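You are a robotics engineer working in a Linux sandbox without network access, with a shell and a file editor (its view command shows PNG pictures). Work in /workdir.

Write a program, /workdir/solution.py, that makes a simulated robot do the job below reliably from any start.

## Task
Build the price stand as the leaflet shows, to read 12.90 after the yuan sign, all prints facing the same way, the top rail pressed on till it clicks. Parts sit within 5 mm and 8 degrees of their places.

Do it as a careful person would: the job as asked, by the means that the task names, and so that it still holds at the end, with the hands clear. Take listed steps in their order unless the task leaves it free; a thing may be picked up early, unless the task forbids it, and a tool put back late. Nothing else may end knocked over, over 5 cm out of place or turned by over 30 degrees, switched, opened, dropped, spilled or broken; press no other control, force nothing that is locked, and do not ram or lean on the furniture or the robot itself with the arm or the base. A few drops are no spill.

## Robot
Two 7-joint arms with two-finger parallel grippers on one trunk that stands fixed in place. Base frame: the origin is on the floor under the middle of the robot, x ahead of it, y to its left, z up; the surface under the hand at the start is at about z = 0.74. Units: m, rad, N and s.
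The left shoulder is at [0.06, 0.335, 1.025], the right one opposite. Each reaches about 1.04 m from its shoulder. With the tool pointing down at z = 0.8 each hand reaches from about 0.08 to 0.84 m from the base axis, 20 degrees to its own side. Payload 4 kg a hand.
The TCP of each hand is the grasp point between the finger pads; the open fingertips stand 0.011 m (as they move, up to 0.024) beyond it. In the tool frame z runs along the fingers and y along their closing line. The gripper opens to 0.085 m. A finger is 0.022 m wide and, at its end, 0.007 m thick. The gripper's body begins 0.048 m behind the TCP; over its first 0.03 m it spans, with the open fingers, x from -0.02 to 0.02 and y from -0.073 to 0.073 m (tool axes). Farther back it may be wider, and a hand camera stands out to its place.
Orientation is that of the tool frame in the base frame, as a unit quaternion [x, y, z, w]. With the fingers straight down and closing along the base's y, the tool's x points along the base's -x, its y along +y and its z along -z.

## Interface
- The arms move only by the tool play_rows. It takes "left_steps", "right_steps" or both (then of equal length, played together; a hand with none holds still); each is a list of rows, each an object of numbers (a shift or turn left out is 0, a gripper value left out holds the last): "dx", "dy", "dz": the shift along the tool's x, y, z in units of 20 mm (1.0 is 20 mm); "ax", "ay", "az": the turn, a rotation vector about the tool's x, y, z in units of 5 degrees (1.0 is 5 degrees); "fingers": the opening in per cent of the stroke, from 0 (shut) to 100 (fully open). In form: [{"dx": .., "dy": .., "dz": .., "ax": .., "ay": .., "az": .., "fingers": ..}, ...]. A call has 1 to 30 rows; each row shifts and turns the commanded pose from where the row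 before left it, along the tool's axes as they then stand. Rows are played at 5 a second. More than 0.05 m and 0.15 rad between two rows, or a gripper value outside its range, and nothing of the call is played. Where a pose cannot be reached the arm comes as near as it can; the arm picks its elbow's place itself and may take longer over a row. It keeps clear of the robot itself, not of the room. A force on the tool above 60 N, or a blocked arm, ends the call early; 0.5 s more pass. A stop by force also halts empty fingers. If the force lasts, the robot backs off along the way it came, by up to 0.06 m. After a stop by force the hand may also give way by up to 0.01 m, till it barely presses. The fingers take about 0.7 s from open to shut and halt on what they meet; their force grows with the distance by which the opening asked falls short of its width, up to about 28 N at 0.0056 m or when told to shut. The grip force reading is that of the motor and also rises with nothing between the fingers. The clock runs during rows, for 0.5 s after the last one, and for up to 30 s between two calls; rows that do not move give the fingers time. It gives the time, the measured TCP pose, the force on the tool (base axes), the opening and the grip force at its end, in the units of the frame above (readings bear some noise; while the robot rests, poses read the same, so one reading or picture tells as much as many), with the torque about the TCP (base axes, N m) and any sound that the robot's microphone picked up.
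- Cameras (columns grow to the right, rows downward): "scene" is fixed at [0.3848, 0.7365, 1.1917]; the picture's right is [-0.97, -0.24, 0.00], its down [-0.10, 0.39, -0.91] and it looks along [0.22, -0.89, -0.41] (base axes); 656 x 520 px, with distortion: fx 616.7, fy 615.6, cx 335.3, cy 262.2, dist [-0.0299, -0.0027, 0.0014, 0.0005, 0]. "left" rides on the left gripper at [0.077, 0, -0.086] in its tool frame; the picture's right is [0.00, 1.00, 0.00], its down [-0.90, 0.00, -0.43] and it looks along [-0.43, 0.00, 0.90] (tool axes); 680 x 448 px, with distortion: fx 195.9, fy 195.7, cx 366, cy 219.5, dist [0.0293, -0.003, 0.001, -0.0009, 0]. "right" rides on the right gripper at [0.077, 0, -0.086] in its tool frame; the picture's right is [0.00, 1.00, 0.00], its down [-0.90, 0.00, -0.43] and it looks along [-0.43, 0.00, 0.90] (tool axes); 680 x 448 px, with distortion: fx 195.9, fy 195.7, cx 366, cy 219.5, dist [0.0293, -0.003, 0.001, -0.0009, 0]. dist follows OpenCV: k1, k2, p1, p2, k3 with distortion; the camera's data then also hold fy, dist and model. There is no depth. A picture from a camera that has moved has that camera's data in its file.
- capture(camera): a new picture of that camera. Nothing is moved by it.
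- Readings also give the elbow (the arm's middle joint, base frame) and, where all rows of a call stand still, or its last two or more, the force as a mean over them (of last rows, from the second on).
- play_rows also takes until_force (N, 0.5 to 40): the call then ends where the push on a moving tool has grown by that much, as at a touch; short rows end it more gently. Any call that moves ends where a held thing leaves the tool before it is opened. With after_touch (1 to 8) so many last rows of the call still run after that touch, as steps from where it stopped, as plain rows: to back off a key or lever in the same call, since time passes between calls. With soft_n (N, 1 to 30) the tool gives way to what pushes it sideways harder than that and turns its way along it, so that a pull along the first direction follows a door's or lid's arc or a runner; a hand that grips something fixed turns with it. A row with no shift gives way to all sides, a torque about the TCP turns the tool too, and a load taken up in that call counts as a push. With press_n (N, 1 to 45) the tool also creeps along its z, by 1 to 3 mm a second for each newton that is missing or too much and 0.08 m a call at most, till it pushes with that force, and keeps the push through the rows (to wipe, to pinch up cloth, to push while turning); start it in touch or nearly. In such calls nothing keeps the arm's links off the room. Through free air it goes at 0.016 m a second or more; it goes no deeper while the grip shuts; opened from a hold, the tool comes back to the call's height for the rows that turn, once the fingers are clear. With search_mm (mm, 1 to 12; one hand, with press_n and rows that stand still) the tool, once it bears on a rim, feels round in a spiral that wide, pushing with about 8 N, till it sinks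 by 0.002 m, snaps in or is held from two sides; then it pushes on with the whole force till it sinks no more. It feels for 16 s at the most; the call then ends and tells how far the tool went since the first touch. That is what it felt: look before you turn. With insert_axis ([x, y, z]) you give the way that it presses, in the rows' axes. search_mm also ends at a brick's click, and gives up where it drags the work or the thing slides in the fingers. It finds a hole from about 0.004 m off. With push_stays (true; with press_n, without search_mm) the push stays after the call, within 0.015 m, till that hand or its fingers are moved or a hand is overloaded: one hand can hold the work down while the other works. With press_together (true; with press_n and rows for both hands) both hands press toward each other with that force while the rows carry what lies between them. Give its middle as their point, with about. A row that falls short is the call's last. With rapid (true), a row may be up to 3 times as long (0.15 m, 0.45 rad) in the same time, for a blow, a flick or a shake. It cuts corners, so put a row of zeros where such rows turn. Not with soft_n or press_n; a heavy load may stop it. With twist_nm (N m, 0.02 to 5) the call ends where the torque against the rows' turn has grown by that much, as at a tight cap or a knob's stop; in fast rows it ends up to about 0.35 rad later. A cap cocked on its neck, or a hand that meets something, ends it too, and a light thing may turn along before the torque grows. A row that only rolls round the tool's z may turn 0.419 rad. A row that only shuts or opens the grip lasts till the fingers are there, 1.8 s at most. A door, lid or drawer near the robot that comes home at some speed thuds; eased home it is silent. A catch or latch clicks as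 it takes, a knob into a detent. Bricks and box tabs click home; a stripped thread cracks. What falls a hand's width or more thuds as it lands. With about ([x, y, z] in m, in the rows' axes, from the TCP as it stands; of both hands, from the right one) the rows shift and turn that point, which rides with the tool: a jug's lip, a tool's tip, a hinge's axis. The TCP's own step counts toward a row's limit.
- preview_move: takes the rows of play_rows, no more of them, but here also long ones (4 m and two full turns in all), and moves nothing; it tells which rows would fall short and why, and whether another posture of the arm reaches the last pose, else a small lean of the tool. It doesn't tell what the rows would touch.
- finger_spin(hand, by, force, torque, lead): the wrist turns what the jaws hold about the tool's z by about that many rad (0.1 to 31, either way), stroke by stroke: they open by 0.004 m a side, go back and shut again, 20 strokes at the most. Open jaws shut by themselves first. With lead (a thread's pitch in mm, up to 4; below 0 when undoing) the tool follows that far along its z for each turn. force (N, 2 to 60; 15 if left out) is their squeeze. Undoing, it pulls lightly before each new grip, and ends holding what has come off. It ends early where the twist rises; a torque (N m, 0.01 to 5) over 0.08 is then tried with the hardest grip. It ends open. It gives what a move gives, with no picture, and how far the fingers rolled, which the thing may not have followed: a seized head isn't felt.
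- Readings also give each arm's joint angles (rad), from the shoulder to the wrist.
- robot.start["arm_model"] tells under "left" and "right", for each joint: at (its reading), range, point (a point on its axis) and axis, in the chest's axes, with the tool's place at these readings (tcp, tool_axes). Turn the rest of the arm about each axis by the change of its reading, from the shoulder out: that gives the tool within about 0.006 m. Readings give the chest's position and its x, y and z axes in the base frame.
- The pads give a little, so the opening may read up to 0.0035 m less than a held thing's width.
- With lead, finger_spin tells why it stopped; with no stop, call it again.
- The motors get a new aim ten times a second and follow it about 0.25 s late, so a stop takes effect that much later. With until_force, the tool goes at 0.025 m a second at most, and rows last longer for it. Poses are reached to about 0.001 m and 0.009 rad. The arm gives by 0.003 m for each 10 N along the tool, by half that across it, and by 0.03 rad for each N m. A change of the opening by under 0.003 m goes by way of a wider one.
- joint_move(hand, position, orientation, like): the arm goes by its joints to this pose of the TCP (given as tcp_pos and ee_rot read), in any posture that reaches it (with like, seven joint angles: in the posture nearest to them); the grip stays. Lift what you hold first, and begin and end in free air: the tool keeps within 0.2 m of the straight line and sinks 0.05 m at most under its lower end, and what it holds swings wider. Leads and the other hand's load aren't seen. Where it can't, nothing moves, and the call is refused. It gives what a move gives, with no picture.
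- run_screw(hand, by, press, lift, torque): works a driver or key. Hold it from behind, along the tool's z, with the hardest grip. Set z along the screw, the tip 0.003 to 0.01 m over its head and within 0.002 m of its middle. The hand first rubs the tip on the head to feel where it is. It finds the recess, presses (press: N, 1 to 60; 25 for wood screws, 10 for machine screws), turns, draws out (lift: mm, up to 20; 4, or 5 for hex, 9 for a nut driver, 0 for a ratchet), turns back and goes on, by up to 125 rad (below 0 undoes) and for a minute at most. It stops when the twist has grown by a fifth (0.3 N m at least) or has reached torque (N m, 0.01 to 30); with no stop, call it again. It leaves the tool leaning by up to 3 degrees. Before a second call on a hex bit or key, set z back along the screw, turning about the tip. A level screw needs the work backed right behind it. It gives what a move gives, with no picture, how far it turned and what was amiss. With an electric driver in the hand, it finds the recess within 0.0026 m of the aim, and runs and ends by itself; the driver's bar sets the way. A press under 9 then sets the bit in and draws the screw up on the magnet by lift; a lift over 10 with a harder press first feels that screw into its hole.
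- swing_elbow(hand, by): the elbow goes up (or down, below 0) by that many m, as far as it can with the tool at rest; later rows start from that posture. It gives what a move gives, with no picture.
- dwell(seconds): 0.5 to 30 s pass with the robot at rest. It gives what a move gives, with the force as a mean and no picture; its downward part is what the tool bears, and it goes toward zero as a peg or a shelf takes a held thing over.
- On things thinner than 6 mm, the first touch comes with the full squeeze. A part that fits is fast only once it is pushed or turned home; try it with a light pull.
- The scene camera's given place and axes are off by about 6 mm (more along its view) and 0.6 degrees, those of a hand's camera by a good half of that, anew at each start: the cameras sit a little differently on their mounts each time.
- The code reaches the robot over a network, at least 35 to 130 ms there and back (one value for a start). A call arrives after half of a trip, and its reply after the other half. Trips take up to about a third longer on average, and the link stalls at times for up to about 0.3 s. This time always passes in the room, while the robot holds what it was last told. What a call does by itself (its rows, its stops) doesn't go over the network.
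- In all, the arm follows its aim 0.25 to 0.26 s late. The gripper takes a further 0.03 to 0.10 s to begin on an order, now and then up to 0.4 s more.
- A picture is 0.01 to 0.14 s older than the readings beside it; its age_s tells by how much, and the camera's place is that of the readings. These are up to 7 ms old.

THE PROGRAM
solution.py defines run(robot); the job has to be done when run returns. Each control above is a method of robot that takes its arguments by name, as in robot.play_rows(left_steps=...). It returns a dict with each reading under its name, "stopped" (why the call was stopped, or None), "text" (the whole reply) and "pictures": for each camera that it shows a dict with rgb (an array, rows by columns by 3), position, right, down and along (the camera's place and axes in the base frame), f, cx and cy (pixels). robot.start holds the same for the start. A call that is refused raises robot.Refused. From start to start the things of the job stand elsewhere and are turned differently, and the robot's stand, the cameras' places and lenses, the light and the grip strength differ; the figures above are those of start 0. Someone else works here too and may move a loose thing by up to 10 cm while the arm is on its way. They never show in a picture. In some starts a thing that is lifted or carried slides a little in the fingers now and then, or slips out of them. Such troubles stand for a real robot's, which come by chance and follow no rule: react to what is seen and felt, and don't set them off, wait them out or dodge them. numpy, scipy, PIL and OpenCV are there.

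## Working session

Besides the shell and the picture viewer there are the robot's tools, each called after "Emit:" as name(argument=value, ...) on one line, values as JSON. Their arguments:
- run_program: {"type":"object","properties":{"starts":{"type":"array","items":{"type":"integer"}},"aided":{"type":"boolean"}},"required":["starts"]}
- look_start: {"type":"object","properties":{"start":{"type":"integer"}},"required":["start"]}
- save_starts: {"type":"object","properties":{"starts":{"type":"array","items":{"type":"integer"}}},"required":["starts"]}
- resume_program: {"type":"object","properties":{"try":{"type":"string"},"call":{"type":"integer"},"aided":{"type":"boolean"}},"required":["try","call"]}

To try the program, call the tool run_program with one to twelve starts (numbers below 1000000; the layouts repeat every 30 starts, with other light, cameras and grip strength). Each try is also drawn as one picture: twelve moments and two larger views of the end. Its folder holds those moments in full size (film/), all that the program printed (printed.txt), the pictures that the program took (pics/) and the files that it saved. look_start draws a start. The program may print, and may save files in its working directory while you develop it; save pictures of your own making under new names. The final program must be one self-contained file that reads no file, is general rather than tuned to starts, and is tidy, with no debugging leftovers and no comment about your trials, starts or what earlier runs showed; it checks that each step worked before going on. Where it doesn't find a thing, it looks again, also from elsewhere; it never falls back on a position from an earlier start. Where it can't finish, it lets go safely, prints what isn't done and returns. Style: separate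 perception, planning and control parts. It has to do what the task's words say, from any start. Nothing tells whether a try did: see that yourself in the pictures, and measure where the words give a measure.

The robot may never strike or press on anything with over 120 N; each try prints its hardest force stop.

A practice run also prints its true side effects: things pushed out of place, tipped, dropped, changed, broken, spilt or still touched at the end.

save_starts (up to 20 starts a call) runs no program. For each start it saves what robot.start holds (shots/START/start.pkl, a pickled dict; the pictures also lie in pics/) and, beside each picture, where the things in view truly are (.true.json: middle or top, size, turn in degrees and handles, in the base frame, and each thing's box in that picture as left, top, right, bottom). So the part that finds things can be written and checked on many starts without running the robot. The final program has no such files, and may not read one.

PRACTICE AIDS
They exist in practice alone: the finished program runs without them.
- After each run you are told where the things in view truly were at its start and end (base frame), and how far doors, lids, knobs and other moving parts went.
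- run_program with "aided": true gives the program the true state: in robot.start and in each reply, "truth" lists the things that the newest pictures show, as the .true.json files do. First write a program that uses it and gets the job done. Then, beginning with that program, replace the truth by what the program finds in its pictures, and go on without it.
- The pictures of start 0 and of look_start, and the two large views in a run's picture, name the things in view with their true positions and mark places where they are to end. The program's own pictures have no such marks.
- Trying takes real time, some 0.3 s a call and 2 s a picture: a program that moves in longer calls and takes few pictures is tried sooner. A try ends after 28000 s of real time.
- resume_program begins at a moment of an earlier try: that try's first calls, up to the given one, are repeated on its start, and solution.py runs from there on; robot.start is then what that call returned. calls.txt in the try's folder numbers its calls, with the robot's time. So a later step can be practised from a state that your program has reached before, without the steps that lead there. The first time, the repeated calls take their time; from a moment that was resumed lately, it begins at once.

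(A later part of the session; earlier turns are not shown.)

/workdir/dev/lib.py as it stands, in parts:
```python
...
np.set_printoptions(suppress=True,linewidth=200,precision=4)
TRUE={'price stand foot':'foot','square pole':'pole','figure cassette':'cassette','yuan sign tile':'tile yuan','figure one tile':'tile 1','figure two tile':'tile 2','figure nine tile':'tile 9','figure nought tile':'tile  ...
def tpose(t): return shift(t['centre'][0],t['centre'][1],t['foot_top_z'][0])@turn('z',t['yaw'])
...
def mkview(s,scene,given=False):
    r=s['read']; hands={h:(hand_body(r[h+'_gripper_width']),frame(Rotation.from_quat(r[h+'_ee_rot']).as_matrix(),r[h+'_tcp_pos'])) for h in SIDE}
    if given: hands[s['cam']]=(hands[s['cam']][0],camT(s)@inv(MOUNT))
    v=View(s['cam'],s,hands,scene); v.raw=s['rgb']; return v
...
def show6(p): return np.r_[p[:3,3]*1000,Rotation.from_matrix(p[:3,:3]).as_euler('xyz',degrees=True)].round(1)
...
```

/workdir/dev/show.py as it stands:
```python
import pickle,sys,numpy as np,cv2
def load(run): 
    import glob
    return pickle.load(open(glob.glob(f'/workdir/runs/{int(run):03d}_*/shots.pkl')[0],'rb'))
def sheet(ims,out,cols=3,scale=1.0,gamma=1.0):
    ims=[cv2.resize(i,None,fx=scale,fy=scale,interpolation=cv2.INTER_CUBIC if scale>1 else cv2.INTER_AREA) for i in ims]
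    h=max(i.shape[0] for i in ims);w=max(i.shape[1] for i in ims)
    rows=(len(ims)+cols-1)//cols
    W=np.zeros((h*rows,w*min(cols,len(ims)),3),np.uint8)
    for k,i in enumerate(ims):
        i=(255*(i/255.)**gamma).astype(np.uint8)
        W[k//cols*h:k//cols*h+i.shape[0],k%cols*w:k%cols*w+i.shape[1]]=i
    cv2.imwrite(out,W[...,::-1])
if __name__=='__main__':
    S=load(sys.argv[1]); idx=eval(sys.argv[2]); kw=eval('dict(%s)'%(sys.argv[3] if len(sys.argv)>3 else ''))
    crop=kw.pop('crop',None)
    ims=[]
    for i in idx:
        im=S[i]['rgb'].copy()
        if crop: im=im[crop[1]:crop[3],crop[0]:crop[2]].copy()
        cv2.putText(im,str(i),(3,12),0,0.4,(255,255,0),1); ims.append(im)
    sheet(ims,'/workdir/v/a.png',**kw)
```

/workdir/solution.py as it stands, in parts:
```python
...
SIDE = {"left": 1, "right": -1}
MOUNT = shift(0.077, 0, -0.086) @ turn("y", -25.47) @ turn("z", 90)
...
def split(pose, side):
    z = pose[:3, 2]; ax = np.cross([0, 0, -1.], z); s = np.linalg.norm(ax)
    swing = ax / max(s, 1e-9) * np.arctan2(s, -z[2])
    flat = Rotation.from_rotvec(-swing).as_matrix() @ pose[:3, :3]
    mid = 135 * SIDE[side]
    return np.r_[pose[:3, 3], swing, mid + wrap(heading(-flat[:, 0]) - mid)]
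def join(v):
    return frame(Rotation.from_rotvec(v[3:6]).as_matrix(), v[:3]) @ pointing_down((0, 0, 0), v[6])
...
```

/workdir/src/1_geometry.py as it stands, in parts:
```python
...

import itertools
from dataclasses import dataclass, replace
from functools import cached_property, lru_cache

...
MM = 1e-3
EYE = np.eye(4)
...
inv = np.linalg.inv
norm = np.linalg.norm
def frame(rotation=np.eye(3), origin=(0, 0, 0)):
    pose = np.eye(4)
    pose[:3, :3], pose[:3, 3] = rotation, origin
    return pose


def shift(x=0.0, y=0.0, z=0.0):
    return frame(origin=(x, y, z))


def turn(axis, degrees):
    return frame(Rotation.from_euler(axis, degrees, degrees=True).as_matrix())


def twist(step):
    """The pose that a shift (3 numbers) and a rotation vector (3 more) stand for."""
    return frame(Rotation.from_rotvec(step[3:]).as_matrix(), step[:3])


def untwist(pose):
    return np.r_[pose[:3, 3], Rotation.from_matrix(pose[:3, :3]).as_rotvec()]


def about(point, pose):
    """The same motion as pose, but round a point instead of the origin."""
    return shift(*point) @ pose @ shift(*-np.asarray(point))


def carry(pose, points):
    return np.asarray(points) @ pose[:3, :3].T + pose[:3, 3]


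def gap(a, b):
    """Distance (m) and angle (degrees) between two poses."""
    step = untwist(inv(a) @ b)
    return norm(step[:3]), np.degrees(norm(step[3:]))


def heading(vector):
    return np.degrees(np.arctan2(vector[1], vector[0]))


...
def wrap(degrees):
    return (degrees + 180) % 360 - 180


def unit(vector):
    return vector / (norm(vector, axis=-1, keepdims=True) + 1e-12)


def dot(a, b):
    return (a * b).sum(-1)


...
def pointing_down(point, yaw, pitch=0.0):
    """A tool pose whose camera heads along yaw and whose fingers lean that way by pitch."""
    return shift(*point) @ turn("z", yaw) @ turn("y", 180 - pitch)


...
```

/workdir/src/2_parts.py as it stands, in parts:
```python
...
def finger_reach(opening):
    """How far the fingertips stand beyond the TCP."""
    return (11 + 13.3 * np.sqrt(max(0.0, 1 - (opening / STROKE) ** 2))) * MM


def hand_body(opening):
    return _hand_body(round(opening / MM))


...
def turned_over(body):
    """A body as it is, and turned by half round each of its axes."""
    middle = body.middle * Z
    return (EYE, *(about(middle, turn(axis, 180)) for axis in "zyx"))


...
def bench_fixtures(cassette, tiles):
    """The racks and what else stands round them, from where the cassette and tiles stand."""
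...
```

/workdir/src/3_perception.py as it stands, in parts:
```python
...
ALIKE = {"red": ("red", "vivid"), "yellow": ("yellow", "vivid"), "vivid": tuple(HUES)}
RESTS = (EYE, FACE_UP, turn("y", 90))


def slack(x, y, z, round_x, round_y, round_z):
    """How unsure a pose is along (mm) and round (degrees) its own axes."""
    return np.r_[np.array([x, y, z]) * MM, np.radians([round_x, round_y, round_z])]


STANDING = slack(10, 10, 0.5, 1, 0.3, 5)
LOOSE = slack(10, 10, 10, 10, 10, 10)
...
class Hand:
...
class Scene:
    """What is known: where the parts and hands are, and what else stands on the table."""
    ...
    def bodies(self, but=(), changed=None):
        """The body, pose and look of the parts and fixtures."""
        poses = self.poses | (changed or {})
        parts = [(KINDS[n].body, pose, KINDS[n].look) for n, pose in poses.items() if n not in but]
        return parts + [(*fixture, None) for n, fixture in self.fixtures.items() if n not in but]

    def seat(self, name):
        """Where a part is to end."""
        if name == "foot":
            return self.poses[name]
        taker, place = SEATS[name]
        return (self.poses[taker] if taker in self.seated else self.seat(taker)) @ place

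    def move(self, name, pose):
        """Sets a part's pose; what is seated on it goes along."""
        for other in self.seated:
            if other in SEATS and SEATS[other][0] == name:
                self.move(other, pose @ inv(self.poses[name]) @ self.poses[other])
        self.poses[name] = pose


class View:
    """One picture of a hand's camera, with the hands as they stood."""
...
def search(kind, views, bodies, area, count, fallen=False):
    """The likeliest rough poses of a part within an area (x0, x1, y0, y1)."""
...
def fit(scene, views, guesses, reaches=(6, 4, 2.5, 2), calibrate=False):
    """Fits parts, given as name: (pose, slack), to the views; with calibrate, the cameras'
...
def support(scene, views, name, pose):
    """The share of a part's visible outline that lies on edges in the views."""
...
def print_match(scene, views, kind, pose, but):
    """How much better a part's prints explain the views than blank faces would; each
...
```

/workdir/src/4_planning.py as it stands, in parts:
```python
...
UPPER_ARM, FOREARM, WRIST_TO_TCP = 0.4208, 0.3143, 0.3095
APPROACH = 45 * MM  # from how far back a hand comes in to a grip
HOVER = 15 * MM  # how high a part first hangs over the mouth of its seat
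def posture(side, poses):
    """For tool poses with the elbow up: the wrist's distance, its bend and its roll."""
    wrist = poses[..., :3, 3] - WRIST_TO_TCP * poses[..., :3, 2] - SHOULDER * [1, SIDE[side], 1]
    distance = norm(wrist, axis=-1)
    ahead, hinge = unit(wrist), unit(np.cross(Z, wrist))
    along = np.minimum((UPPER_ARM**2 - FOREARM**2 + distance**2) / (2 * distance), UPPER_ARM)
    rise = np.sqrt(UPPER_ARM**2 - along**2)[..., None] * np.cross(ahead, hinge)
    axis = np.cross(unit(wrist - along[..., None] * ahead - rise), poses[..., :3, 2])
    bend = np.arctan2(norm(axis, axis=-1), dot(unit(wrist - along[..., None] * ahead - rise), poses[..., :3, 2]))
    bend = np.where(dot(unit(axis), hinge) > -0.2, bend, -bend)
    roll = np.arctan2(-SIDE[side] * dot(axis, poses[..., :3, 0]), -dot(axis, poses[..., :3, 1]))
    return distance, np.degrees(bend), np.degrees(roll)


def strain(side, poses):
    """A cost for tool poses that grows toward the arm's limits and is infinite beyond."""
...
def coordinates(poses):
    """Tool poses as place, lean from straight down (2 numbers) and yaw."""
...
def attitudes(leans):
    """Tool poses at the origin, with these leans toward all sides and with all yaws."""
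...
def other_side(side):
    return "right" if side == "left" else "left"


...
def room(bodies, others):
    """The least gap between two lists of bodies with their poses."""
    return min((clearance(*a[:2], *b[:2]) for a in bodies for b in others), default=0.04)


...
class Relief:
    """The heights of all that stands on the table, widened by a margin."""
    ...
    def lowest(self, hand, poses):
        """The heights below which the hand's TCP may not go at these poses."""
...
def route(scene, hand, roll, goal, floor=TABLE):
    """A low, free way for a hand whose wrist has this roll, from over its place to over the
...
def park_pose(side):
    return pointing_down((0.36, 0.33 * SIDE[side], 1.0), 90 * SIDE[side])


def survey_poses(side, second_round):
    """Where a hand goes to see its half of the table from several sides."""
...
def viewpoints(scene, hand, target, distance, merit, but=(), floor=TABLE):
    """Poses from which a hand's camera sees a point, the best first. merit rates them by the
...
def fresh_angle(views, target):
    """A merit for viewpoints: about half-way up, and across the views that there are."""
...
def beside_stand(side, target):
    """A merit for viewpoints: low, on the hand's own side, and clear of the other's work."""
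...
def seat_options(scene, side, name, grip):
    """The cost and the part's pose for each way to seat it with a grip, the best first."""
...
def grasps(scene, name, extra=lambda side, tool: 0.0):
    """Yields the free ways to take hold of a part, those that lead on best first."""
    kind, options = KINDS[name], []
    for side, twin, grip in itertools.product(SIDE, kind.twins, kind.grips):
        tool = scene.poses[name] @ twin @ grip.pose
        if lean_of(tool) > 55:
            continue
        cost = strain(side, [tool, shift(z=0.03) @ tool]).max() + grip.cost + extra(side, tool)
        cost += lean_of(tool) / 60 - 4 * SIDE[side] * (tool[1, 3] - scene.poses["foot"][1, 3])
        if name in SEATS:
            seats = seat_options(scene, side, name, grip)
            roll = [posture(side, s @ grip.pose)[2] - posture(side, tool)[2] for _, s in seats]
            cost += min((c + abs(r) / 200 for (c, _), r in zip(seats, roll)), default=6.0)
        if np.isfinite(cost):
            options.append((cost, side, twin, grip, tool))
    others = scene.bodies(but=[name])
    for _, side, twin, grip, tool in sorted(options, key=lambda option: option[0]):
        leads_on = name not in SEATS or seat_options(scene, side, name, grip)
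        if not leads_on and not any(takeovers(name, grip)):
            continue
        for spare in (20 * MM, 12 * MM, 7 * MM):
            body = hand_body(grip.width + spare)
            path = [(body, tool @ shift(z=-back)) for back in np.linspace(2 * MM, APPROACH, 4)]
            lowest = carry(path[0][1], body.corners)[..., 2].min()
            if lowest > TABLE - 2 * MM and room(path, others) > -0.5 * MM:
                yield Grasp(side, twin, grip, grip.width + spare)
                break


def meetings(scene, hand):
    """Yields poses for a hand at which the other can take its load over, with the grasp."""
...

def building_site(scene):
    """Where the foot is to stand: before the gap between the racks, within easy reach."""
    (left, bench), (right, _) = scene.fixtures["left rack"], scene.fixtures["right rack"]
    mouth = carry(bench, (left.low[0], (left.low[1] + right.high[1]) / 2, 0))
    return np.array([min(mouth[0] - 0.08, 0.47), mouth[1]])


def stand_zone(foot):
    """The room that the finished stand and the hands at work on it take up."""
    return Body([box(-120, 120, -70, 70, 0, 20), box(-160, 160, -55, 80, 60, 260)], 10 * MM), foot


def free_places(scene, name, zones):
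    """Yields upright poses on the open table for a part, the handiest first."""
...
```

```bash
cd /workdir; cat >> src/3_perception.py <<'E'
def is_upright(pose):
    return pose[2, 2] > 0.99


def resting_slack(name, pose):
    if name == "foot":
        return slack(10, 10, 0.5, 0.05, 0.05, 5)
    if name == "top rail" and is_upright(pose):
        return slack(10, 10, 2, 1, 1, 5)
    return STANDING if is_upright(pose) else slack(3, 3, 3, 3, 3, 3)


def read_tiles(scene, views, names):
    """Renames and turns the tiles found under these names after the figures on them. Says
    whether each figure is clear."""
    flips = turned_over(TILE.body)[:2]
    scores = np.array(
        [
            [[print_match(scene, views, kind, scene.poses[n] @ f, n) for f in flips] for kind in TILES.values()]
            for n in names
        ]
    )
    rows, columns = linear_sum_assignment(-scores.max(2))
    poses = [scene.poses.pop(name) for name in names]
    for row, column in zip(rows, columns):
        scene.poses[list(TILES)[column]] = poses[row] @ flips[scores[row, column].argmax()]
    return bool((scores.max(2)[rows, columns] > 0).all())


def take_stock(scene, views):
    """Finds all the parts in views of the whole table, and the cameras' errors with them.
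    Gives the names of those that aren't surely found."""
    scene.poses, scene.fixtures = {}, {}
    for names in (["cassette"], ["foot"], list(TILES)):
        found = search(KINDS[names[0]], views, scene.bodies(), TABLE_AREA, len(names))
        scene.poses |= zip(names, found)
    if len(scene.poses) < 2 + len(TILES):
        return [name for name in KINDS if name not in scene.poses]
    _refit_all(scene, views, (12, 9, 6, 4))
    scene.fixtures = bench_fixtures(scene.poses["cassette"], [scene.poses[n] for n in TILES])
    for name in ("star", "top rail", "name plate", "pole"):
        found = search(KINDS[name], views, scene.bodies(), TABLE_AREA, 3)
        pose, _ = best_fit(scene, views, name, found, resting_slack(name, EYE))
        if pose is None:
            return [name]
        scene.poses[name] = pose
        _add_holders(scene)
    for name in ("foot", "cassette", "name plate", "star"):
        loose = resting_slack(name, EYE)
        scene.poses[name], _ = right_way_round(scene, views, name, scene.poses[name], loose, True)
    _refit_all(scene, views, (3, 2, 2))
    unsure = [] if read_tiles(scene, views, list(TILES)) else ["tiles' figures"]
    scene.fixtures = bench_fixtures(scene.poses["cassette"], [scene.poses[n] for n in TILES])
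    _add_holders(scene)
    return unsure + [n for n, pose in scene.poses.items() if support(scene, views, n, pose) < SURE]


def _add_holders(scene):
    for name in HOLDERS.keys() & scene.poses.keys():
        scene.fixtures[f"holder of {name}"] = HOLDERS[name], scene.poses[name]


def _refit_all(scene, views, reaches):
    """Fits all the parts found so far, which stand on the table or a rack, and the cameras."""
    _add_holders(scene)
    guesses = {}
    for name, pose in scene.poses.items():
        height = {"foot": TABLE, "cassette": RACK + MM}.get(name, RACK)
        level_pose = shift(*pose[:2, 3], height) @ turn("z", heading(pose[:3, 0]))
        guesses[name] = pose if name == "top rail" else level_pose, resting_slack(name, EYE)
    scene.poses |= fit(scene, views, guesses, reaches, calibrate=True)


def measure_load(scene, views, hand):
    """Finds how a held part now sits between the fingers. Gives the fit's support."""
    axes = abs(hand.grip.pose[:3, :3])
    loose = (slack(2, 0.3, 4, 0.7, 4, 1).reshape(2, 3) @ axes.T).ravel()
    down = -hand.pose[2, :3] * [1, 0, 1]
    slips = [shift(*down * depth * MM) for depth in (0, 7, 14, 21)]
    swings = [about(15 * MM * Z, turn("y", angle)) for angle in (-30, -18, -8, 8, 18, 30)]
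    best = None, 0.0
    for changes in (slips, swings):
        guesses = [hand.pose @ change @ inv(hand.grip.pose) for change in changes]
        best = max(best, best_fit(scene, views, hand.load, guesses, loose), key=lambda b: b[1])
        if best[1] > 0.6:
            break
    if best[1] > SURE:
        scene.poses[hand.load] = best[0]
        hand.grip = replace(hand.grip, pose=inv(best[0]) @ hand.pose)
    return best[1]


def seat_error(scene, name, pose):
    """How far (m) and by what angle (degrees) a part at this pose is off its seat."""
    middle = shift(*KINDS[name].body.middle)
    seats = [scene.seat(name) @ twin for twin in KINDS[name].twins]
    return min((gap(seat @ middle, pose @ middle) for seat in seats), key=lambda error: error[1])


E
python3 - <<'E'
p='/workdir/src/3_perception.py'; s=open(p).read()
s=s.replace('''RESTS = (EYE, FACE_UP, turn("y", 90))
''','''RESTS = (EYE, FACE_UP, turn("y", 90))
TABLE_AREA = (0.22, 0.95, -0.55, 0.45)
SURE = 0.35  # the support from which a fit is believed
''')
open(p,'w').write(s)
E
cat > src/5_control.py <<'E'
# ======================================================================================
# Control
# ======================================================================================

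ELBOW_UP = [0.0, 0.5, -0.3, 1.5, 0.15, 1.15, 1.5]
ROW_KEYS = ("dx", "dy", "dz", "ax", "ay", "az")
ROW_UNITS = np.repeat([0.02, np.radians(5)], 3)


class Setback(Exception):
    """A step didn't go as planned; the scene says how things stand now."""


class Rig:
    """The link to the robot, and both arms."""

    def __init__(self, robot, scene):
        self.robot, self.scene, self.readings = robot, scene, robot.start
        self.snaps = 0
        self.last_seen = {}
        self.arms = {side: Arm(self, side) for side in SIDE}

    def call(self, control, **arguments):
        try:
            self.readings = getattr(self.robot, control)(**arguments)
        except self.robot.Refused as refusal:
            raise Setback(f"{control} was refused: {refusal}") from refusal
        heard = [line for line in self.readings["text"].splitlines() if line.startswith("heard")]
        self.snaps += any("snap" in line or "click" in line for line in heard)
        for arm in self.arms.values():
            arm.update()
        for arm in self.arms.values():
            arm.check_load()
        return self.readings["stopped"]

    def forget(self, name):
        """Notes that a part is no longer where it was."""
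        self.last_seen[name] = self.scene.poses.pop(name)

    def look(self, *arms):
        """A new view from each of these arms' cameras."""
        views = []
        for arm in arms:
            picture = self.robot.capture(camera=arm.side)["pictures"][arm.side]
            left, _, right = np.linalg.svd(np.c_[picture["right"], picture["down"], picture["along"]])
            tool = frame(left @ right, picture["position"]) @ inv(MOUNT)
            arm.offsets.append(tool[:3, 3] - arm.reading[:3, 3])
            arm.update()
            hands = {s: (hand_body(a.hand.opening), a.offset @ a.reading) for s, a in self.arms.items()}
            hands[arm.side] = hands[arm.side][0], tool
            views.append(View(arm.side, picture, hands, self.scene))
        return views


class Arm:
    """Moves one hand, and keeps the scene's record of it up to date."""

    def __init__(self, rig, side):
        self.rig, self.scene, self.side = rig, rig.scene, side
        self.offsets = []  # of the camera's given place from the pose that is read
        self.aim = self.reading  # the commanded pose, as it would be read
        self.hand = self.scene.hands[side] = Hand(side, self.reading, self.read("gripper_width"))

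    def read(self, what):
        return self.rig.readings[f"{self.side}_{what}"]

    @property
    def other(self):
        return self.rig.arms[other_side(self.side)]

    @property
    def reading(self):
        return frame(Rotation.from_quat(self.read("ee_rot")).as_matrix(), self.read("tcp_pos"))

    @property
    def offset(self):
        return shift(*np.median(self.offsets, axis=0)) if self.offsets else EYE

    @property
    def correction(self):
        return self.scene.errors[self.side, "arm"] @ self.offset

    @property
    def pose(self):
        return self.correction @ self.reading

    def update(self):
        hand = self.hand
        hand.pose, hand.opening = self.pose, self.read("gripper_width")
        if hand.load:
            self.scene.poses[hand.load] = hand.pose @ inv(hand.grip.pose)

    def check_load(self):
        name = self.hand.load
        if name and self.hand.opening < max(1.5 * MM, self.hand.grip.width - 7 * MM):
            self.hand.load, self.aim = None, self.reading
            self.rig.forget(name)
            raise Setback(f"the {name} left the fingers")

    def play(self, rows, **options):
        """Plays rows. Says whether they were stopped, which only a guard may do."""
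        stopped = self.rig.call("play_rows", **{f"{self.side}_steps": rows}, **options)
        if stopped or "press_n" in options:
            self.aim = self.reading
        if stopped and not options:
            raise Setback(f"the {self.side} arm was stopped: {stopped}")
        return bool(stopped)

    def follow(self, poses, step=0.04, opening=None, **options):
        """Goes through poses in straight lines. Says whether a guard stopped it."""
        rows, aims = [], [self.aim]
        for pose in poses:
            start, goal = aims[-1], inv(self.correction) @ pose
            whole = untwist(inv(start) @ goal)
            count = int(max(norm(whole[:3]) / step, norm(whole[3:]) / 0.145)) + 1
            for share in np.arange(1, count + 1) / count:
                aims.append(start @ twist(share * whole))
                rows.append(dict(zip(ROW_KEYS, (untwist(inv(aims[-2]) @ aims[-1]) / ROW_UNITS).tolist())))
        if opening is not None:
            rows[0]["fingers"] = min(100.0, 100 * opening / STROKE)
        size = 30 if options else 12
        for first in range(0, len(rows), size):
            self.aim = aims[min(first + size, len(rows))]
            if self.play(rows[first : first + size], **options):
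                return True
            distance, angle = gap(self.reading, self.aim)
            if not options and (distance > 0.012 or angle > 4):
                self.aim = self.reading
                raise Setback(f"the {self.side} arm fell short")
            if not options and len(rows) > 4 and abs(self.read("elbow")[1]) > 0.44:
                self.rig.call("swing_elbow", hand=self.side, by=0.06)
        return False

    def settle(self, goal):
        """Goes to a pose nearby as exactly as the arm can."""
        self.follow([goal], step=0.01)
        for _ in range(4):
            error = self.pose[:3, 3] - goal[:3, 3]
            if norm(error[:2]) < 0.6 * MM and abs(error[2]) < MM and gap(self.pose, goal)[1] < 0.4:
                break
            self.aim = self.reading
            self.follow([shift(z=2 * MM) @ goal, goal])

    def set_fingers(self, opening):
        self.play([{"fingers": min(100.0, 100 * opening / STROKE)}])

    def back_off(self, distance):
        self.aim = self.reading
        self.follow([self.pose @ shift(z=-distance)], step=0.015)

    def press(self, force, rows, **options):
        """Pushes straight down for the time of some rows."""
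        down = (-self.pose[2, :3]).tolist()
        self.play([{}] * rows, press_n=force, insert_axis=down, **options)

    def plan(self, goal, opening=None):
        hand = replace(self.hand, opening=max(self.hand.opening, opening or 0))
        floor = TABLE if len(self.scene.poses) == len(KINDS) else TABLE + 0.1
        return route(self.scene, hand, np.degrees(self.read("joint angles")[6]), goal, floor)

    def go(self, goal, opening=None):
        """Goes to a pose over whatever is in the way. Says whether there was a way."""
        poses = self.plan(goal, opening)
        if poses is None:
            return False
        if poses[0, 2, 3] > self.pose[2, 3] + 3 * MM:
            self.follow(poses[:1], step=0.025)
        self.follow([*poses[2:-1:2], poses[-1]], opening=opening)
        if poses[-1, 2, 3] > goal[2, 3] + MM:
            self.follow([goal], step=0.025)
        return True

    def go_first(self, choices, goal_of=lambda choice: (choice, None)):
        """Goes to the first of some choices to which there is a way, if need be after the
        other arm has made room. Gives that choice."""
        for choice in itertools.islice(choices, 8):
            if self.go(*goal_of(choice)) or (self.other.make_room() and self.go(*goal_of(choice))):
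                return choice
        raise Setback(f"the {self.side} hand finds no way")

    def make_room(self):
        """Parks the hand if it is empty and not parked yet. Says whether it did."""
        goal = park_pose(self.side)
        return not self.hand.load and gap(self.pose, goal)[0] > 0.02 and self.go(goal)

    def reset(self):
        """Brings the arm to its park pose with the elbow up, whatever its posture."""
        self.aim = self.reading
        if self.pose[2, 3] < 0.97:
            inward = shift(min(0, 0.6 - self.pose[0, 3]) / 3, 0, 0.98 - self.pose[2, 3])
            with suppress(Setback):
                self.follow([shift(z=0.03) @ self.pose, inward @ self.pose], step=0.02)
        goal = park_pose(self.side)
        turned = Rotation.from_matrix(goal[:3, :3]).as_quat().tolist()
        place = goal[:3, 3].tolist()
        self.rig.call("joint_move", hand=self.side, position=place, orientation=turned, like=ELBOW_UP)
        self.aim = self.reading

    def close_on(self, name, grasp):
        """Comes in to a grasp from just behind it, shuts the fingers and checks the width."""
        grip, part = grasp.grip, self.scene.poses[name] @ grasp.twin
        tool = part @ grip.pose
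        on_edges = abs(grip.pose[1, 2]) > 0.9
        self.settle(tool @ shift(z=-30 * MM))
        if on_edges:
            touched = self.follow([tool @ shift(z=-3 * MM)], until_force=4)
            touched = touched or self.follow([tool @ shift(z=4 * MM)], step=MM, until_force=2.5)
        else:
            touched = self.follow([tool], step=0.005, until_force=5)
        if carry(inv(tool), self.pose[:3, 3])[2] < -4 * MM:
            self.back_off(30 * MM)
            raise Setback(f"the fingers met something on the way to the {name}")
        if touched:
            self.back_off(finger_reach(grip.width) - finger_reach(grasp.opening) + 0.5 * MM)
        self.set_fingers(0)
        if not -3.5 * MM < self.hand.opening - grip.width < 2.5 * MM or self.hand.opening < 1.5 * MM:
            self.set_fingers(grasp.opening)
            self.back_off(30 * MM)
            raise Setback(f"the fingers didn't close on the {name} as they should")
        slide = carry(inv(tool), self.pose[:3, 3]) * [1, 0, 1]
        self.hand.load, self.hand.grip = name, replace(grip, pose=grip.pose @ shift(*slide))
        self.update()

    def let_go(self, spare=12 * MM):
        """Opens the fingers a little and draws them back."""
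        self.hand.load = None
        self.set_fingers(self.hand.grip.width + spare)
        self.back_off(APPROACH)


E
cat > src/6_job.py <<'E'
# ======================================================================================
# The job
# ======================================================================================


class Builder:
    def __init__(self, robot):
        self.scene = Scene()
        self.rig = Rig(robot, self.scene)
        self.arms = self.rig.arms
        self.oriented = set(KINDS)  # the parts of which it is known which way round they are
        self.clicked = False

    # ---- Looking ----

    def survey(self, second_round):
        """Views of the whole table by both hands, as far as they can get to their poses."""
        views = []
        for side, arm in self.arms.items():
            arm.other.make_room()
            for pose in survey_poses(side, second_round):
                with suppress(Setback):
                    if not arm.hand.load and arm.go(pose, STROKE):
                        views += self.rig.look(arm)
        return views

    def find_everything(self):
        views = []
        for second_round in (False, True):
            views += self.survey(second_round)
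            missing = take_stock(self.scene, views)
            for arm in self.arms.values():
                arm.update()
            if not missing:
                return
        raise Setback(f"not found: {', '.join(missing)}")

    def look_round(self, target, distance, count, but=()):
        """Views of a point from several sides."""
        floor = TABLE if len(self.scene.poses) == len(KINDS) else TABLE + 0.1
        arm = self.arms["left" if target[1] > building_site(self.scene)[1] else "right"]
        arm = arm.other if arm.hand.load else arm
        views = []
        for _ in range(count):
            merit = fresh_angle(views, target)
            poses = viewpoints(self.scene, arm.hand, target, distance, merit, but, floor)
            with suppress(Setback):
                arm.go_first(poses, lambda pose: (pose, STROKE))
                views += self.rig.look(arm)
        return views

    def find_again(self, name):
        """Looks for a part that fell or was moved: near its last place, then everywhere."""
        scene, kind, last = self.scene, KINDS[name], self.rig.last_seen[name]
        near = np.r_[carry(last, kind.body.middle)[:2], TABLE + 0.03]
        area = (near[0] - 0.3, near[0] + 0.3, near[1] - 0.3, near[1] + 0.3)
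        usual = [last] + [scene.seat(name)] * (name in SEATS and "foot" in scene.poses)
        usual += [scene.fixtures[f"holder of {name}"][1]] if name in HOLDERS else []
        views, tried = [], []
        for attempt in range(3):
            views += self.survey(attempt == 2) if attempt else self.look_round(near, 0.27, 3)
            found = search(kind, views, scene.bodies(), TABLE_AREA if attempt else area, 4, name != "foot")
            rated = [best_fit(scene, views, name, [guess], LOOSE) for guess in usual + found]
            for pose, share in sorted(rated, key=lambda pair: -pair[1])[:2]:
                middle = carry(pose, kind.body.middle)
                if share > 0.25 and all(norm(middle - other) > 0.01 for other in tried):
                    tried.append(middle)
                    if self.study(name, pose):
                        return
        raise Setback(f"the {name} isn't to be seen")

    def study(self, name, rough):
        """Looks closely at where a part seems to be. Says whether it is there."""
        scene, kind = self.scene, KINDS[name]
        middle = carry(rough, kind.body.middle)
        scene.poses[name] = rough
        views = self.look_round(middle, 0.14 + 0.7 * kind.body.radius, 3, but=[name])
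        del scene.poses[name]
        area = np.repeat(middle[:2], 2) + [-0.08, 0.08, -0.08, 0.08]
        guesses = [rough] + search(kind, views, scene.bodies(), area, 3, name != "foot")
        loose = resting_slack(name, EYE) if name == "foot" else LOOSE
        pose, _ = best_fit(scene, views, name, guesses, loose)
        pose, lead = right_way_round(scene, views, name, pose, loose, upright=name == "foot")
        if support(scene, views, name, pose) < 0.45:
            return False
        scene.poses[name] = self.rig.last_seen.get(name, pose)
        scene.move(name, pose)
        self.oriented.discard(name)
        if lead > 0.8:
            self.oriented.add(name)
        return True

    def confirm(self, views, name, loose):
        """Refits a part at rest; if it has moved, it counts as lost."""
        pose, share = best_fit(self.scene, views, name, [self.scene.poses[name]], loose)
        distance, angle = gap(pose, self.scene.poses[name])
        if share < SURE or distance > 5 * MM or angle > 6:
            self.rig.forget(name)
            raise Setback(f"the {name} isn't where it was")
        self.scene.move(name, pose)

    def watch_stand(self, arm):
        """Puts a hand where its camera sees the stand while the other works on it."""
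        target = carry(self.scene.poses["foot"], (0, 0, 0.12))
        merit = beside_stand(arm.side, target)
        poses = viewpoints(self.scene, arm.hand, target, 0.32, merit, but=KINDS)
        camera = carry(inv(arm.pose @ MOUNT), target)
        if not (0.28 < norm(camera) < 0.36 and abs(camera[1] / camera[2] + 0.25) + abs(camera[0]) < 0.05):
            arm.go_first(poses, lambda pose: (pose, STROKE))

    # ---- Handling ----

    def take_hold(self, name, extra=lambda side, tool: 0.0):
        """Grips a part at rest. Gives the arm that holds it."""
        scene = self.scene
        for grasp in itertools.islice(grasps(scene, name, extra), 6):
            arm = self.arms[grasp.side]
            start = scene.poses[name] @ grasp.twin @ grasp.grip.pose @ shift(z=-APPROACH)
            if name in SEATS and seat_options(scene, arm.side, name, grasp.grip):
                self.watch_stand(arm.other)
            if arm.go(start, grasp.opening) or (arm.other.make_room() and arm.go(start, grasp.opening)):
                break
        else:
            self.rig.forget(name)
            raise Setback(f"there is no free grip on the {name}")
        self.confirm(self.rig.look(arm), name, resting_slack(name, scene.poses[name]) * 0.3)
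        try:
            arm.close_on(name, grasp)
        except Setback:
            self.rig.forget(name)
            raise
        return arm

    def pick_up(self, name):
        arm = self.take_hold(name)
        arm.follow([shift(z=30 * MM) @ arm.pose], step=0.008)
        measure_load(self.scene, self.rig.look(arm), arm.hand)
        return arm

    def set_down(self, arm, zones):
        """Stands the held part on the open table."""
        name = arm.hand.load
        places = (place @ arm.hand.grip.pose for place in free_places(self.scene, name, zones))
        reachable = (tool for tool in places if np.isfinite(strain(arm.side, tool)))
        tool = arm.go_first(reachable, lambda tool: (shift(z=20 * MM) @ tool, None))
        arm.follow([shift(z=-4 * MM) @ tool], step=0.002, until_force=3)
        arm.let_go()

    def hand_over(self, giver):
        """Passes a part held by its edges to the other hand, which takes it by the top."""
        scene, name, taker = self.scene, giver.hand.load, giver.other
        taker.make_room()
        if name not in self.oriented:
            self.show(giver)
        _, grasp = giver.go_first(meetings(scene, giver.hand), lambda meeting: (meeting[0], None))
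        for back in (0.08, APPROACH):
            start = scene.poses[name] @ grasp.twin @ grasp.grip.pose @ shift(z=-back)
            if back == APPROACH:
                taker.follow([start], step=0.015)
            elif not taker.go(start, grasp.opening):
                raise Setback("the hands can't meet")
            measure_load(scene, self.rig.look(giver, taker), giver.hand)
        taker.close_on(name, grasp)
        giver.let_go(8 * MM)
        giver.back_off(30 * MM)
        giver.make_room()
        return taker

    def show(self, arm):
        """Shows the held part's hidden face to the other camera, to see which way up it is."""
        scene, name = self.scene, arm.hand.load
        arm.go_first(showings(scene, arm.hand))
        target, facing = carry(scene.poses[name], KINDS[name].body.middle), arm.pose[:3, 2]
        poses = viewpoints(scene, arm.other.hand, target, 0.19, lambda ways, _: 8 * ways @ facing, [name])
        arm.other.go_first(poses, lambda pose: (pose, STROKE))
        views = self.rig.look(arm, arm.other)
        measure_load(scene, views, arm.hand)
        pose, lead = right_way_round(scene, views, name, scene.poses[name], slack(1, 1, 1, 1, 1, 1))
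        arm.hand.grip = replace(arm.hand.grip, pose=inv(pose) @ arm.pose)
        arm.update()
        self.oriented.add(name)
        arm.other.make_room()

    def insert(self, arm):
        """Brings the held part over its seat, lines it up by both cameras, and pushes it in."""
        scene, name = self.scene, arm.hand.load
        kind, (taker, _) = KINDS[name], SEATS[name]
        self.watch_stand(arm.other)
        twins = [inv(scene.seat(name)) @ s for _, s in seat_options(scene, arm.side, name, arm.hand.grip)]

        def over(twin, height):
            return scene.seat(name) @ shift(z=kind.depth + height) @ twin @ arm.hand.grip.pose

        twin = arm.go_first(twins, lambda twin: (over(twin, HOVER + 5 * MM), None))
        for _ in range(4):
            views = self.rig.look(arm, arm.other)
            self.confirm(views, "foot", slack(2, 2, 0.5, 0.05, 0.05, 1))
            if taker != "foot":
                self.confirm(views, taker, slack(0.5, 0.5, 0.5, 0.5, 0.3, 1))
            measure_load(scene, views, arm.hand)
            goal = over(twin, 3 * MM)
            error = inv(goal @ inv(arm.hand.grip.pose)) @ scene.poses[name]
            if norm(error[:2, 3]) < 0.8 * MM and abs(error[2, 3]) < 2 * MM and gap(EYE, error)[1] < 1:
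                break
            arm.settle(goal)
        snaps = self.rig.snaps
        arm.follow([over(twin, -5 * MM)], step=0.002, until_force=4)
        if arm.pose[2, 3] > over(twin, -3 * MM)[2, 3]:
            arm.press(kind.push, 5, search_mm=4)
        arm.press(kind.push, int(8 + 300 * kind.depth), soft_n=2)
        self.clicked |= name == "top rail" and self.rig.snaps > snaps
        measure_load(scene, self.rig.look(arm, arm.other), arm.hand)
        if seat_error(scene, name, scene.poses[name])[0] > max(4 * MM, kind.depth - 8 * MM):
            arm.follow([shift(z=10 * MM) @ arm.pose], step=0.005)
            raise Setback(f"the {name} didn't go in")
        arm.let_go()
        self.confirm(self.rig.look(arm, arm.other), name, slack(1, 1, 3, 1, 1, 1))

    def tamp(self, name, force):
        """Presses a part that stands in its seat home with the shut fingertips."""
        top = carry(self.scene.poses[name], KINDS[name].body.high * Z) + finger_reach(0) * Z
        yaw = heading(self.scene.poses[name][:3, 0])
        tools = [(side, pointing_down(top, yaw + angle)) for side in SIDE for angle in (0, 180)]
        side, tool = min(tools, key=lambda pair: strain(*pair))
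        arm, snaps = self.arms[side], self.rig.snaps
        self.watch_stand(arm.other)
        arm.go_first([shift(z=0.02) @ tool], lambda pose: (pose, 0.0))
        arm.settle(shift(z=4 * MM) @ tool)
        arm.follow([shift(z=-3 * MM) @ tool], step=0.002, until_force=3)
        arm.press(force, 15)
        self.clicked |= name == "top rail" and self.rig.snaps > snaps
        self.scene.poses[name] = shift(z=arm.pose[2, 3] - tool[2, 3]) @ self.scene.poses[name]
        arm.back_off(APPROACH)
        self.confirm(self.rig.look(arm, arm.other), name, slack(1, 1, 3, 1, 1, 1))

    # ---- Steps ----

    def holder_of(self, name):
        return next((arm for arm in self.arms.values() if arm.hand.load == name), None)

    def place_foot(self):
        """Draws the foot to where both hands can build on it. Says whether it is there."""
        scene = self.scene
        foot = scene.poses["foot"]
        way = np.r_[building_site(scene) - carry(foot, (0, 12 * MM, 0))[:2], 0]
        way *= norm(way) > 0.03
        zones = [stand_zone(shift(*way) @ foot)]
        zones += [(FOOT.body, shift(*way * share) @ foot) for share in np.linspace(0, 1, 5)] * int(way.any())
        if self.holder_of("top rail") or room([(RAIL.body, scene.poses["top rail"])], zones) < 5 * MM:
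            self.set_down(self.holder_of("top rail") or self.pick_up("top rail"), zones)
        elif way.any():
            arm = self.take_hold("foot", lambda _, tool: -2 * abs(tool[:3, 1] @ unit(way)))
            centred = np.array([np.clip(way[0], -abs(way[1]), abs(way[1])), way[1], 0])
            start = arm.pose
            arm.follow([shift(*centred) @ start, shift(*way) @ start], step=0.005, until_force=28)
            arm.let_go(20 * MM)
            self.rig.last_seen["foot"] = scene.poses["foot"]
            if not self.study("foot", scene.poses["foot"]):
                raise Setback("the foot isn't where it was drawn to")
        else:
            return True
        return False

    def fit_part(self, name, attempt):
        """Takes a part one stage nearer to its seat. Says whether it is seated."""
        scene, arm = self.scene, self.holder_of(name)
        if arm is None:
            distance, angle = seat_error(scene, name, scene.poses[name])
            if distance < 2.5 * MM and angle < 4 and (name != "top rail" or self.clicked):
                return True
            if distance < max(KINDS[name].depth - 5 * MM, 5 * MM) and angle < 6:
                self.tamp(name, min(KINDS[name].push + 5 * attempt, 35))
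                return False
            arm = self.pick_up(name)
        if not seat_options(scene, arm.side, name, arm.hand.grip):
            arm = self.hand_over(arm)
        self.insert(arm)
        return False

    def do_step(self, name):
        """Works on one of the leaflet's steps until it is done."""
        reason = "too many tries"
        for attempt in range(12):
            try:
                for lost in [n for n in self.rig.last_seen if n not in self.scene.poses]:
                    self.find_again(lost)
                if self.place_foot() if name == "foot" else self.fit_part(name, attempt):
                    self.scene.seated.append(name)
                    return
            except Setback as setback:
                reason = setback
                self.recover(str(setback))
        raise Setback(f"{name}: {reason}")

    def recover(self, reason):
        self.rig.call("dwell", seconds=1)
        for arm in self.arms.values():
            arm.aim = arm.reading
            if f"{arm.side} arm" in reason and not arm.hand.load:
                arm.reset()

    def build(self):
        for arm in self.arms.values():
            arm.reset()
        self.find_everything()
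        for name in ("foot", *SEATS):
            self.do_step(name)

    def stand_down(self):
        """Puts down what is still held and takes the hands away."""
        for arm in self.arms.values():
            with suppress(Setback):
                if arm.hand.load:
                    self.set_down(arm, [])
            with suppress(Setback):
                arm.make_room()


def run(robot):
    builder = Builder(robot)
    try:
        builder.build()
        print("The price stand is built.")
    except Setback as setback:
        left = [name for name in ("foot", *SEATS) if name not in builder.scene.seated]
        print(f"Stopped ({setback}). Not done: {', '.join(left) or 'the last check'}.")
    finally:
        builder.stand_down()
E
python3 - <<'E'
p='/workdir/src/4_planning.py'; s=open(p).read()
s=s.replace('''def building_site(scene):''','''def showings(scene, hand):
    """Yields poses at which a hand holds its load up toward the other hand's side."""
    spots = itertools.product((0.38, 0.46, 0.54, 0.62), (0.05, 0.12, 0.2), (0.9, 0.96))
    poses = np.concatenate([shift(x, y * SIDE[hand.side], z) @ attitudes((70,)) for x, y, z in spots])
    costs = strain(hand.side, poses) + 6 * SIDE[hand.side] * poses[:, 1, 2] + 8 * poses[:, 2, 3]
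    costs += 3 * norm(poses[:, :3, 3] - hand.pose[:3, 3], axis=1)
    relief = Relief(scene.bodies(but=[hand.load]))
    for k in np.argsort(costs)[:200]:
        if np.isfinite(costs[k]) and relief.lowest(hand, poses[k : k + 1])[0] + 0.01 < poses[k, 2, 3]:
            yield poses[k]


def building_site(scene):''')
s=s.replace('''    axis = np.cross(unit(wrist - along[..., None] * ahead - rise), poses[..., :3, 2])
    bend = np.arctan2(norm(axis, axis=-1), dot(unit(wrist - along[..., None] * ahead - rise), poses[..., :3, 2]))
''','''    forearm = unit(wrist - along[..., None] * ahead - rise)
    axis = np.cross(forearm, poses[..., :3, 2])
    bend = np.arctan2(norm(axis, axis=-1), dot(forearm, poses[..., :3, 2]))
''').replace('APPROACH = 45 * MM','APPROACH = 40 * MM').replace('strain(side, [tool, shift(z=0.03) @ tool])','strain(side, [tool, shift(z=APPROACH) @ tool])')
open(p,'w').write(s)
p='/workdir/src/1_geometry.py'; s=open(p).read()
s=s.replace('import itertools\n','import itertools\nfrom contextlib import suppress\n'); open(p,'w').write(s)
E
cat > dev/hooks.py <<'E'


# ---------------- development logging (not in the final file) ----------------
import pickle, time, traceback, copy
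np.set_printoptions(suppress=True, linewidth=200, precision=4)
_LOG = open('log.txt', 'w'); _SHOTS = []; _ST = {'d': 0, 'rig': None, 'truth': {}}
_TRUE = {'price stand foot':'foot','square pole':'pole','figure cassette':'cassette','yuan sign tile':'tile yuan','figure one tile':'tile 1','figure two tile':'tile 2','figure nine tile':'tile 9','figure nought tile':'tile 0','sale star':'star','name plate':'name plate','top rail':'top rail','figure five tile':'tile 5','figure seven tile':'tile 7'}
def _log(*a): print('%6.1f' % (_ST['rig'].readings['clock'] if _ST['rig'] else 0), '  ' * _ST['d'], *a, file=_LOG, flush=True)
def _p(p): return '(%.1f %.1f %.1f|%.1f %.1f %.1f)' % tuple(np.r_[p[:3, 3] * 1000, Rotation.from_matrix(p[:3, :3]).as_euler('xyz', degrees=True)])
def _s(a):
    if isinstance(a, np.ndarray): return _p(a) if a.shape == (4, 4) else str(a.round(3)) if a.size < 7 else 'arr'
    if isinstance(a, Arm): return a.side
    if isinstance(a, Grasp): return 'grasp(%s w%.0f o%.0f %s)' % (a.side, a.grip.width * 1000, a.opening * 1000, _p(a.grip.pose))
    if isinstance(a, (float, np.floating)): return '%.3f' % a
    if isinstance(a, (str, int, bool, np.bool_)): return str(a)
    if isinstance(a, tuple): return ' '.join(map(_s, a))
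    return ''
def _terr(n):
    t = _ST['truth'].get(n); sc = _ST['rig'].scene
    if t is None or n not in sc.poses: return ''
    return 'ERR %s %.1f' % (((carry(sc.poses[n], KINDS[n].body.middle) - t['centre']) * 1000).round(1), wrap(heading(sc.poses[n][:3, 0]) - t['yaw']))
def _wrap(cls, name):
    f = getattr(cls, name)
    def g(self, *a, **k):
        _log(name, getattr(self, 'side', ''), *map(_s, a)); _ST['d'] += 1
        try: return f(self, *a, **k)
        except Setback as e:
            if not hasattr(e, 'told'): e.told = 1; _log('SETBACK', e)
            raise
        finally: _ST['d'] -= 1
    setattr(cls, name, g)
for _n in 'find_again study take_hold set_down hand_over show insert tamp do_step survey stand_down'.split(): _wrap(Builder, _n)
for _n in 'close_on let_go reset'.split(): _wrap(Arm, _n)
_call = Rig.call
def _c(self, control, **k):
    _ST['rig'] = self
    try: return _call(self, control, **k)
    finally:
        r = self.readings; extra = [l[:130] for l in r['text'].split('\n') if l and not l.startswith(('hardest', 'stops so', 'left_', 'right_', 'chest', 'clock')) and 'changed by as much' not in l]
        side = k.get('hand') or ('left' if 'left_steps' in k else 'right'); o = {a: b for a, b in k.items() if a in ('press_n', 'until_force', 'search_mm')}
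        if extra or o or control == 'swing_elbow': _log('.', control[:5], side, o, (self.arms[side].pose[:3, 3] * 1000).round(1), r[side + '_gripper_width'], r[side + '_wrist_force'], r[side + '_elbow'] if control == 'swing_elbow' else '', extra)
Rig.call = _c
_look = Rig.look
def _l(self, *arms):
    cap = self.robot.capture; got = []
    class R:
        def __getattr__(s, n): return getattr(rob, n)
        def capture(s, **k):
            r = cap(**k); got.append(r); return r
    rob = self.robot; self.robot = R()
    try: V = _look(self, *arms)
    finally: self.robot = rob
    _ST['truth'] = {}
    for v, r in zip(V, got):
        T = {_TRUE.get(t['name']): t for t in r.get('truth') or []}; _ST['truth'].update(T)
        pic = dict(r['pictures'][v.side]); v.index = len(_SHOTS)
        _SHOTS.append(dict(side=v.side, picture=pic, hands={s: (self.arms[s].hand.opening, p) for s, (b, p) in v.readings.items()}, truth=T, poses=dict(self.scene.poses), errors=dict(self.scene.errors), seated=list(self.scene.seated), clock=self.readings['clock'], grips={s: (h.load, h.grip and (h.grip.pose, h.grip.width), h.pose) for s, h in self.scene.hands.items()}))
    return V
Rig.look = _l
_go = Arm.go
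def _g(self, goal, opening=None):
    try: ok = _go(self, goal, opening)
    except Setback: _log('go FAILED', self.side, _p(goal), 'at', _p(self.pose), self.read('joint angles')); raise
    _log('go' if ok else 'NO WAY', self.side, (coordinates(goal) * [1000, 1000, 1000, 57.3, 57.3, 57.3]).round(), *(['j67', np.degrees(self.read('joint angles')[5:]).round(), 'plan', np.round(posture(self.side, goal), 2), 'elbow y', self.read('elbow')[1]] if ok else []))
    return ok
Arm.go = _g
_bf = best_fit; _last = []
def best_fit(scene, views, name, guesses, loose):
    r = _bf(scene, views, name, guesses, loose); _last[:] = [r]; return r
_cf = Builder.confirm
def _f(self, views, name, loose):
    old = self.scene.poses[name]
    try: _cf(self, views, name, loose)
    finally: _log('confirm', name, [v.index for v in views], 'sup %.2f' % _last[0][1], 'moved', _p(inv(old) @ _last[0][0]), _terr(name))
Builder.confirm = _f
_ml = measure_load
def measure_load(scene, views, hand):
    old = hand.grip.pose; r = _ml(scene, views, hand)
    _log('load', hand.load, [v.index for v in views], 'sup %.2f' % r, 'slid', _p(old @ inv(hand.grip.pose)), _terr(hand.load), 'off seat', _p(inv(scene.seat(hand.load)) @ scene.poses[hand.load]) if len(views) > 1 else '')
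    return r
_rw = right_way_round
def right_way_round(scene, views, name, pose, loose, upright=False):
    r = _rw(scene, views, name, pose, loose, upright); _log('way round', name, [v.index for v in views][-4:], _p(r[0]), 'lead %.1f' % r[1], 'sup %.2f' % support(scene, views, name, r[0])); return r
_ts = take_stock
def take_stock(scene, views):
    r = _ts(scene, views); _ST['truth'] = {n: t for s in _SHOTS for n, t in s['truth'].items()}
    _log('stock', r, *[_p(e) for e in scene.errors.values()])
    for n, p in scene.poses.items(): _log('   ', n, _p(p), '%.2f' % support(scene, views, n, p), _terr(n))
    return r
_fp = Builder.fit_part
def _q(self, name, attempt):
    r = _fp(self, name, attempt)
    if r: _log('SEATED', name, _s(seat_error(self.scene, name, self.scene.poses[name])), _terr(name))
    return r
Builder.fit_part = _q
_run = run
def run(robot):
    try: _run(robot)
    except Exception: _log(traceback.format_exc()); print(traceback.format_exc()[-400:])
    finally: pickle.dump(_SHOTS, open('shots.pkl', 'wb'))
E
cat > dev/build.sh <<'E'
#!/bin/sh
# dev/build.sh [final] [extra files]
cd /workdir
if [ "$1" = final ]; then cat src/[1-6]_*.py > solution.py; else cat src/[1-6]_*.py dev/hooks.py "$@" > solution.py; fi
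python3 -m py_compile solution.py && rm -rf __pycache__
E
chmod +x dev/build.sh; cat > dev/t5.py <<'E'
exec(open('/workdir/dev/lib.py').read())
for run in sys.argv[1:]:
  S=pickle.load(open(f'/workdir/runs/015_start{run}/shots.pkl','rb'))[:14]
  T={TRUE[t['name']]:tpose(t) for s in S for t in s['truth'] if t['name'] in TRUE}
  scene=Scene(); V=[mkview(S[i],scene,True) for i in (1,2,3,4,5,8,9,10,11,12)]; t=time.time()
  r=take_stock(scene,V); print(run,r,round(time.time()-t,1))
  for n,p in scene.poses.items(): print('   %-10s'%n,show6(inv(T[n])@p),round(support(scene,V,n,p),2))
  pickle.dump((scene.poses,scene.errors),open(f'/tmp/stock{run}.pkl','wb'))
E
export OMP_NUM_THREADS=1; (python3 dev/t5.py 131 132 > /tmp/a.txt 2>&1 &  python3 dev/t5.py 141 147 > /tmp/b.txt 2>&1; wait); cat /tmp/a.txt /tmp/b.txt
```

```text
131 ['name plate'] 43.6
   cassette   [-1.7  0.8  0.1  0.6  0.2  0. ] 0.88
   foot       [ 29.4 -29.7   0.4   0.   -0.  -89.8] 0.36
   star       [ -0.5  -1.5   0.5   1.6   0.1 179.7] 0.82
   top rail   [   1.3   -0.4    0.8    1.1   -0.2 -179.7] 0.87
   name plate [-72.   98.2  -0.2  -0.1  -0.  159.9] 0.26
   pole       [-1.  -0.4 -0.2 -0.1  0.1 91.4] 0.54
   tile 9     [-1.  -0.6  0.  -0.2 -0.  -0.4] 0.8
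   tile 5     [-1.  -0.5  0.1 -0.1  0.   0.1] 0.81
   tile 7     [-1.3 -0.7 -0.1 -0.  -0.   0.6] 0.8
   tile 0     [-0.8 -0.1 -0.2  0.3 -0.   0.2] 0.88
   tile 1     [-0.7  0.1 -0.2  0.6  0.   1.1] 0.84
   tile 2     [-0.7 -0.4 -0.2  0.1 -0.   0.3] 0.85
   tile yuan  [-1.4 -0.7 -0.1 -0.2 -0.  -0.2] 0.86
132 [] 40.2
   cassette   [ 0.8  0.4 -0.1  0.3 -0.1 -0.1] 0.88
   foot       [ 28.1  31.4   1.   -0.   -0.  -89.7] 0.48
   star       [  0.8  -1.    0.3   2.    0.1 179.8] 0.87
   top rail   [   0.9   -7.1    7.1    0.3    0.3 -179.4] 0.48
   name plate [ 0.6  0.1  0.2 -0.3  0.1  0. ] 0.9
   pole       [   0.7   -0.     0.2    0.2   -0.  -178.4] 0.62
   tile 0     [ 0.5  0.6 -0.1  0.2 -0.  -0.3] 0.87
   tile 2     [ 0.6  0.1 -0.2 -0.2 -0.  -0.4] 0.85
   tile 7     [ 0.2  0.5 -0.3  0.3 -0.   0.4] 0.82
   tile 9     [ 0.4 -0.1 -0.2 -0.2 -0.   0.2] 0.85
   tile yuan  [ 0.1 -0.1 -0.4 -0.2 -0.   0.5] 0.82
   tile 5     [ 0.3  0.1 -0.2 -0.1 -0.   0.3] 0.86
   tile 1     [ 0.4  0.5 -0.3  0.3 -0.   0.8] 0.8
141 ["tiles' figures", 'cassette', 'star', 'top rail', 'tile 1'] 41.9
   cassette   [ -10.6 -105.2   -0.3   -1.3    0.1   -1. ] 0.25
   foot       [-0.9 -0.6 -0.1  0.  -0.   0.3] 0.85
   star       [-0.9  0.1  0.  -0.  -0.  -0.1] 0.0
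   top rail   [-44.  128.9   4.2   0.    0.  155.8] 0.0
   name plate [ -23.9   -1.6    0.6    0.1    0.  -179.8] 0.66
   pole       [ -1.6  -1.6  -0.1   0.2   0.  -88.7] 0.62
   tile 0     [-1.   0.   0.1  0.2 -0.  -0.4] 0.86
   tile 2     [-0.8 -0.1 -0.1 -0.  -0.  -0.1] 0.79
   tile 9     [-1.  -1.1  0.1 -0.4 -0.   0.5] 0.84
   tile 7     [-1.4  0.  -0.1  0.  -0.   0.1] 0.82
   tile 5     [-1.  -0.6  0.1 -0.2 -0.   0.2] 0.8
   tile yuan  [-1.2 -0.4 -0.1  0.  -0.   0.4] 0.82
   tile 1     [-0.8 -0.6  0.   0.   0.  -0.1] 0.0
147 ['name plate'] 45.1
   cassette   [-1.2  2.5  0.3  0.4  0.1  0.1] 0.92
   foot       [ 2.5 -0.2 -0.4 -0.   0.  -0.2] 0.71
   star       [  0.3   0.4   0.8   1.7   0.1 179.5] 0.84
   top rail   [ 1.6 -2.4  0.4  1.1  0.4  0.2] 0.89
   name plate [ -76.9  109.1   -0.4   -0.    -0.1 -174.8] 0.23
   pole       [-1.5  2.  -0.3  0.1 -0.   0.9] 0.53
   tile 1     [-0.1  2.2 -0.2  0.4 -0.  -0. ] 0.81
   tile 0     [-0.1  1.9 -0.1  0.2 -0.  -0.3] 0.87
   tile 5     [-0.2  1.1  0.2 -0.5 -0.  -0.2] 0.82
   tile 9     [-0.2  1.7  0.1  0.1  0.  -0.1] 0.85
   tile 7     [-0.5  1.6  0.   0.1 -0.   0.2] 0.83
   tile yuan  [-0.7  0.6  0.1 -1.   0.  -0.6] 0.83
   tile 2     [-0.   1.8 -0.   0.1 -0.   0. ] 0.86
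```

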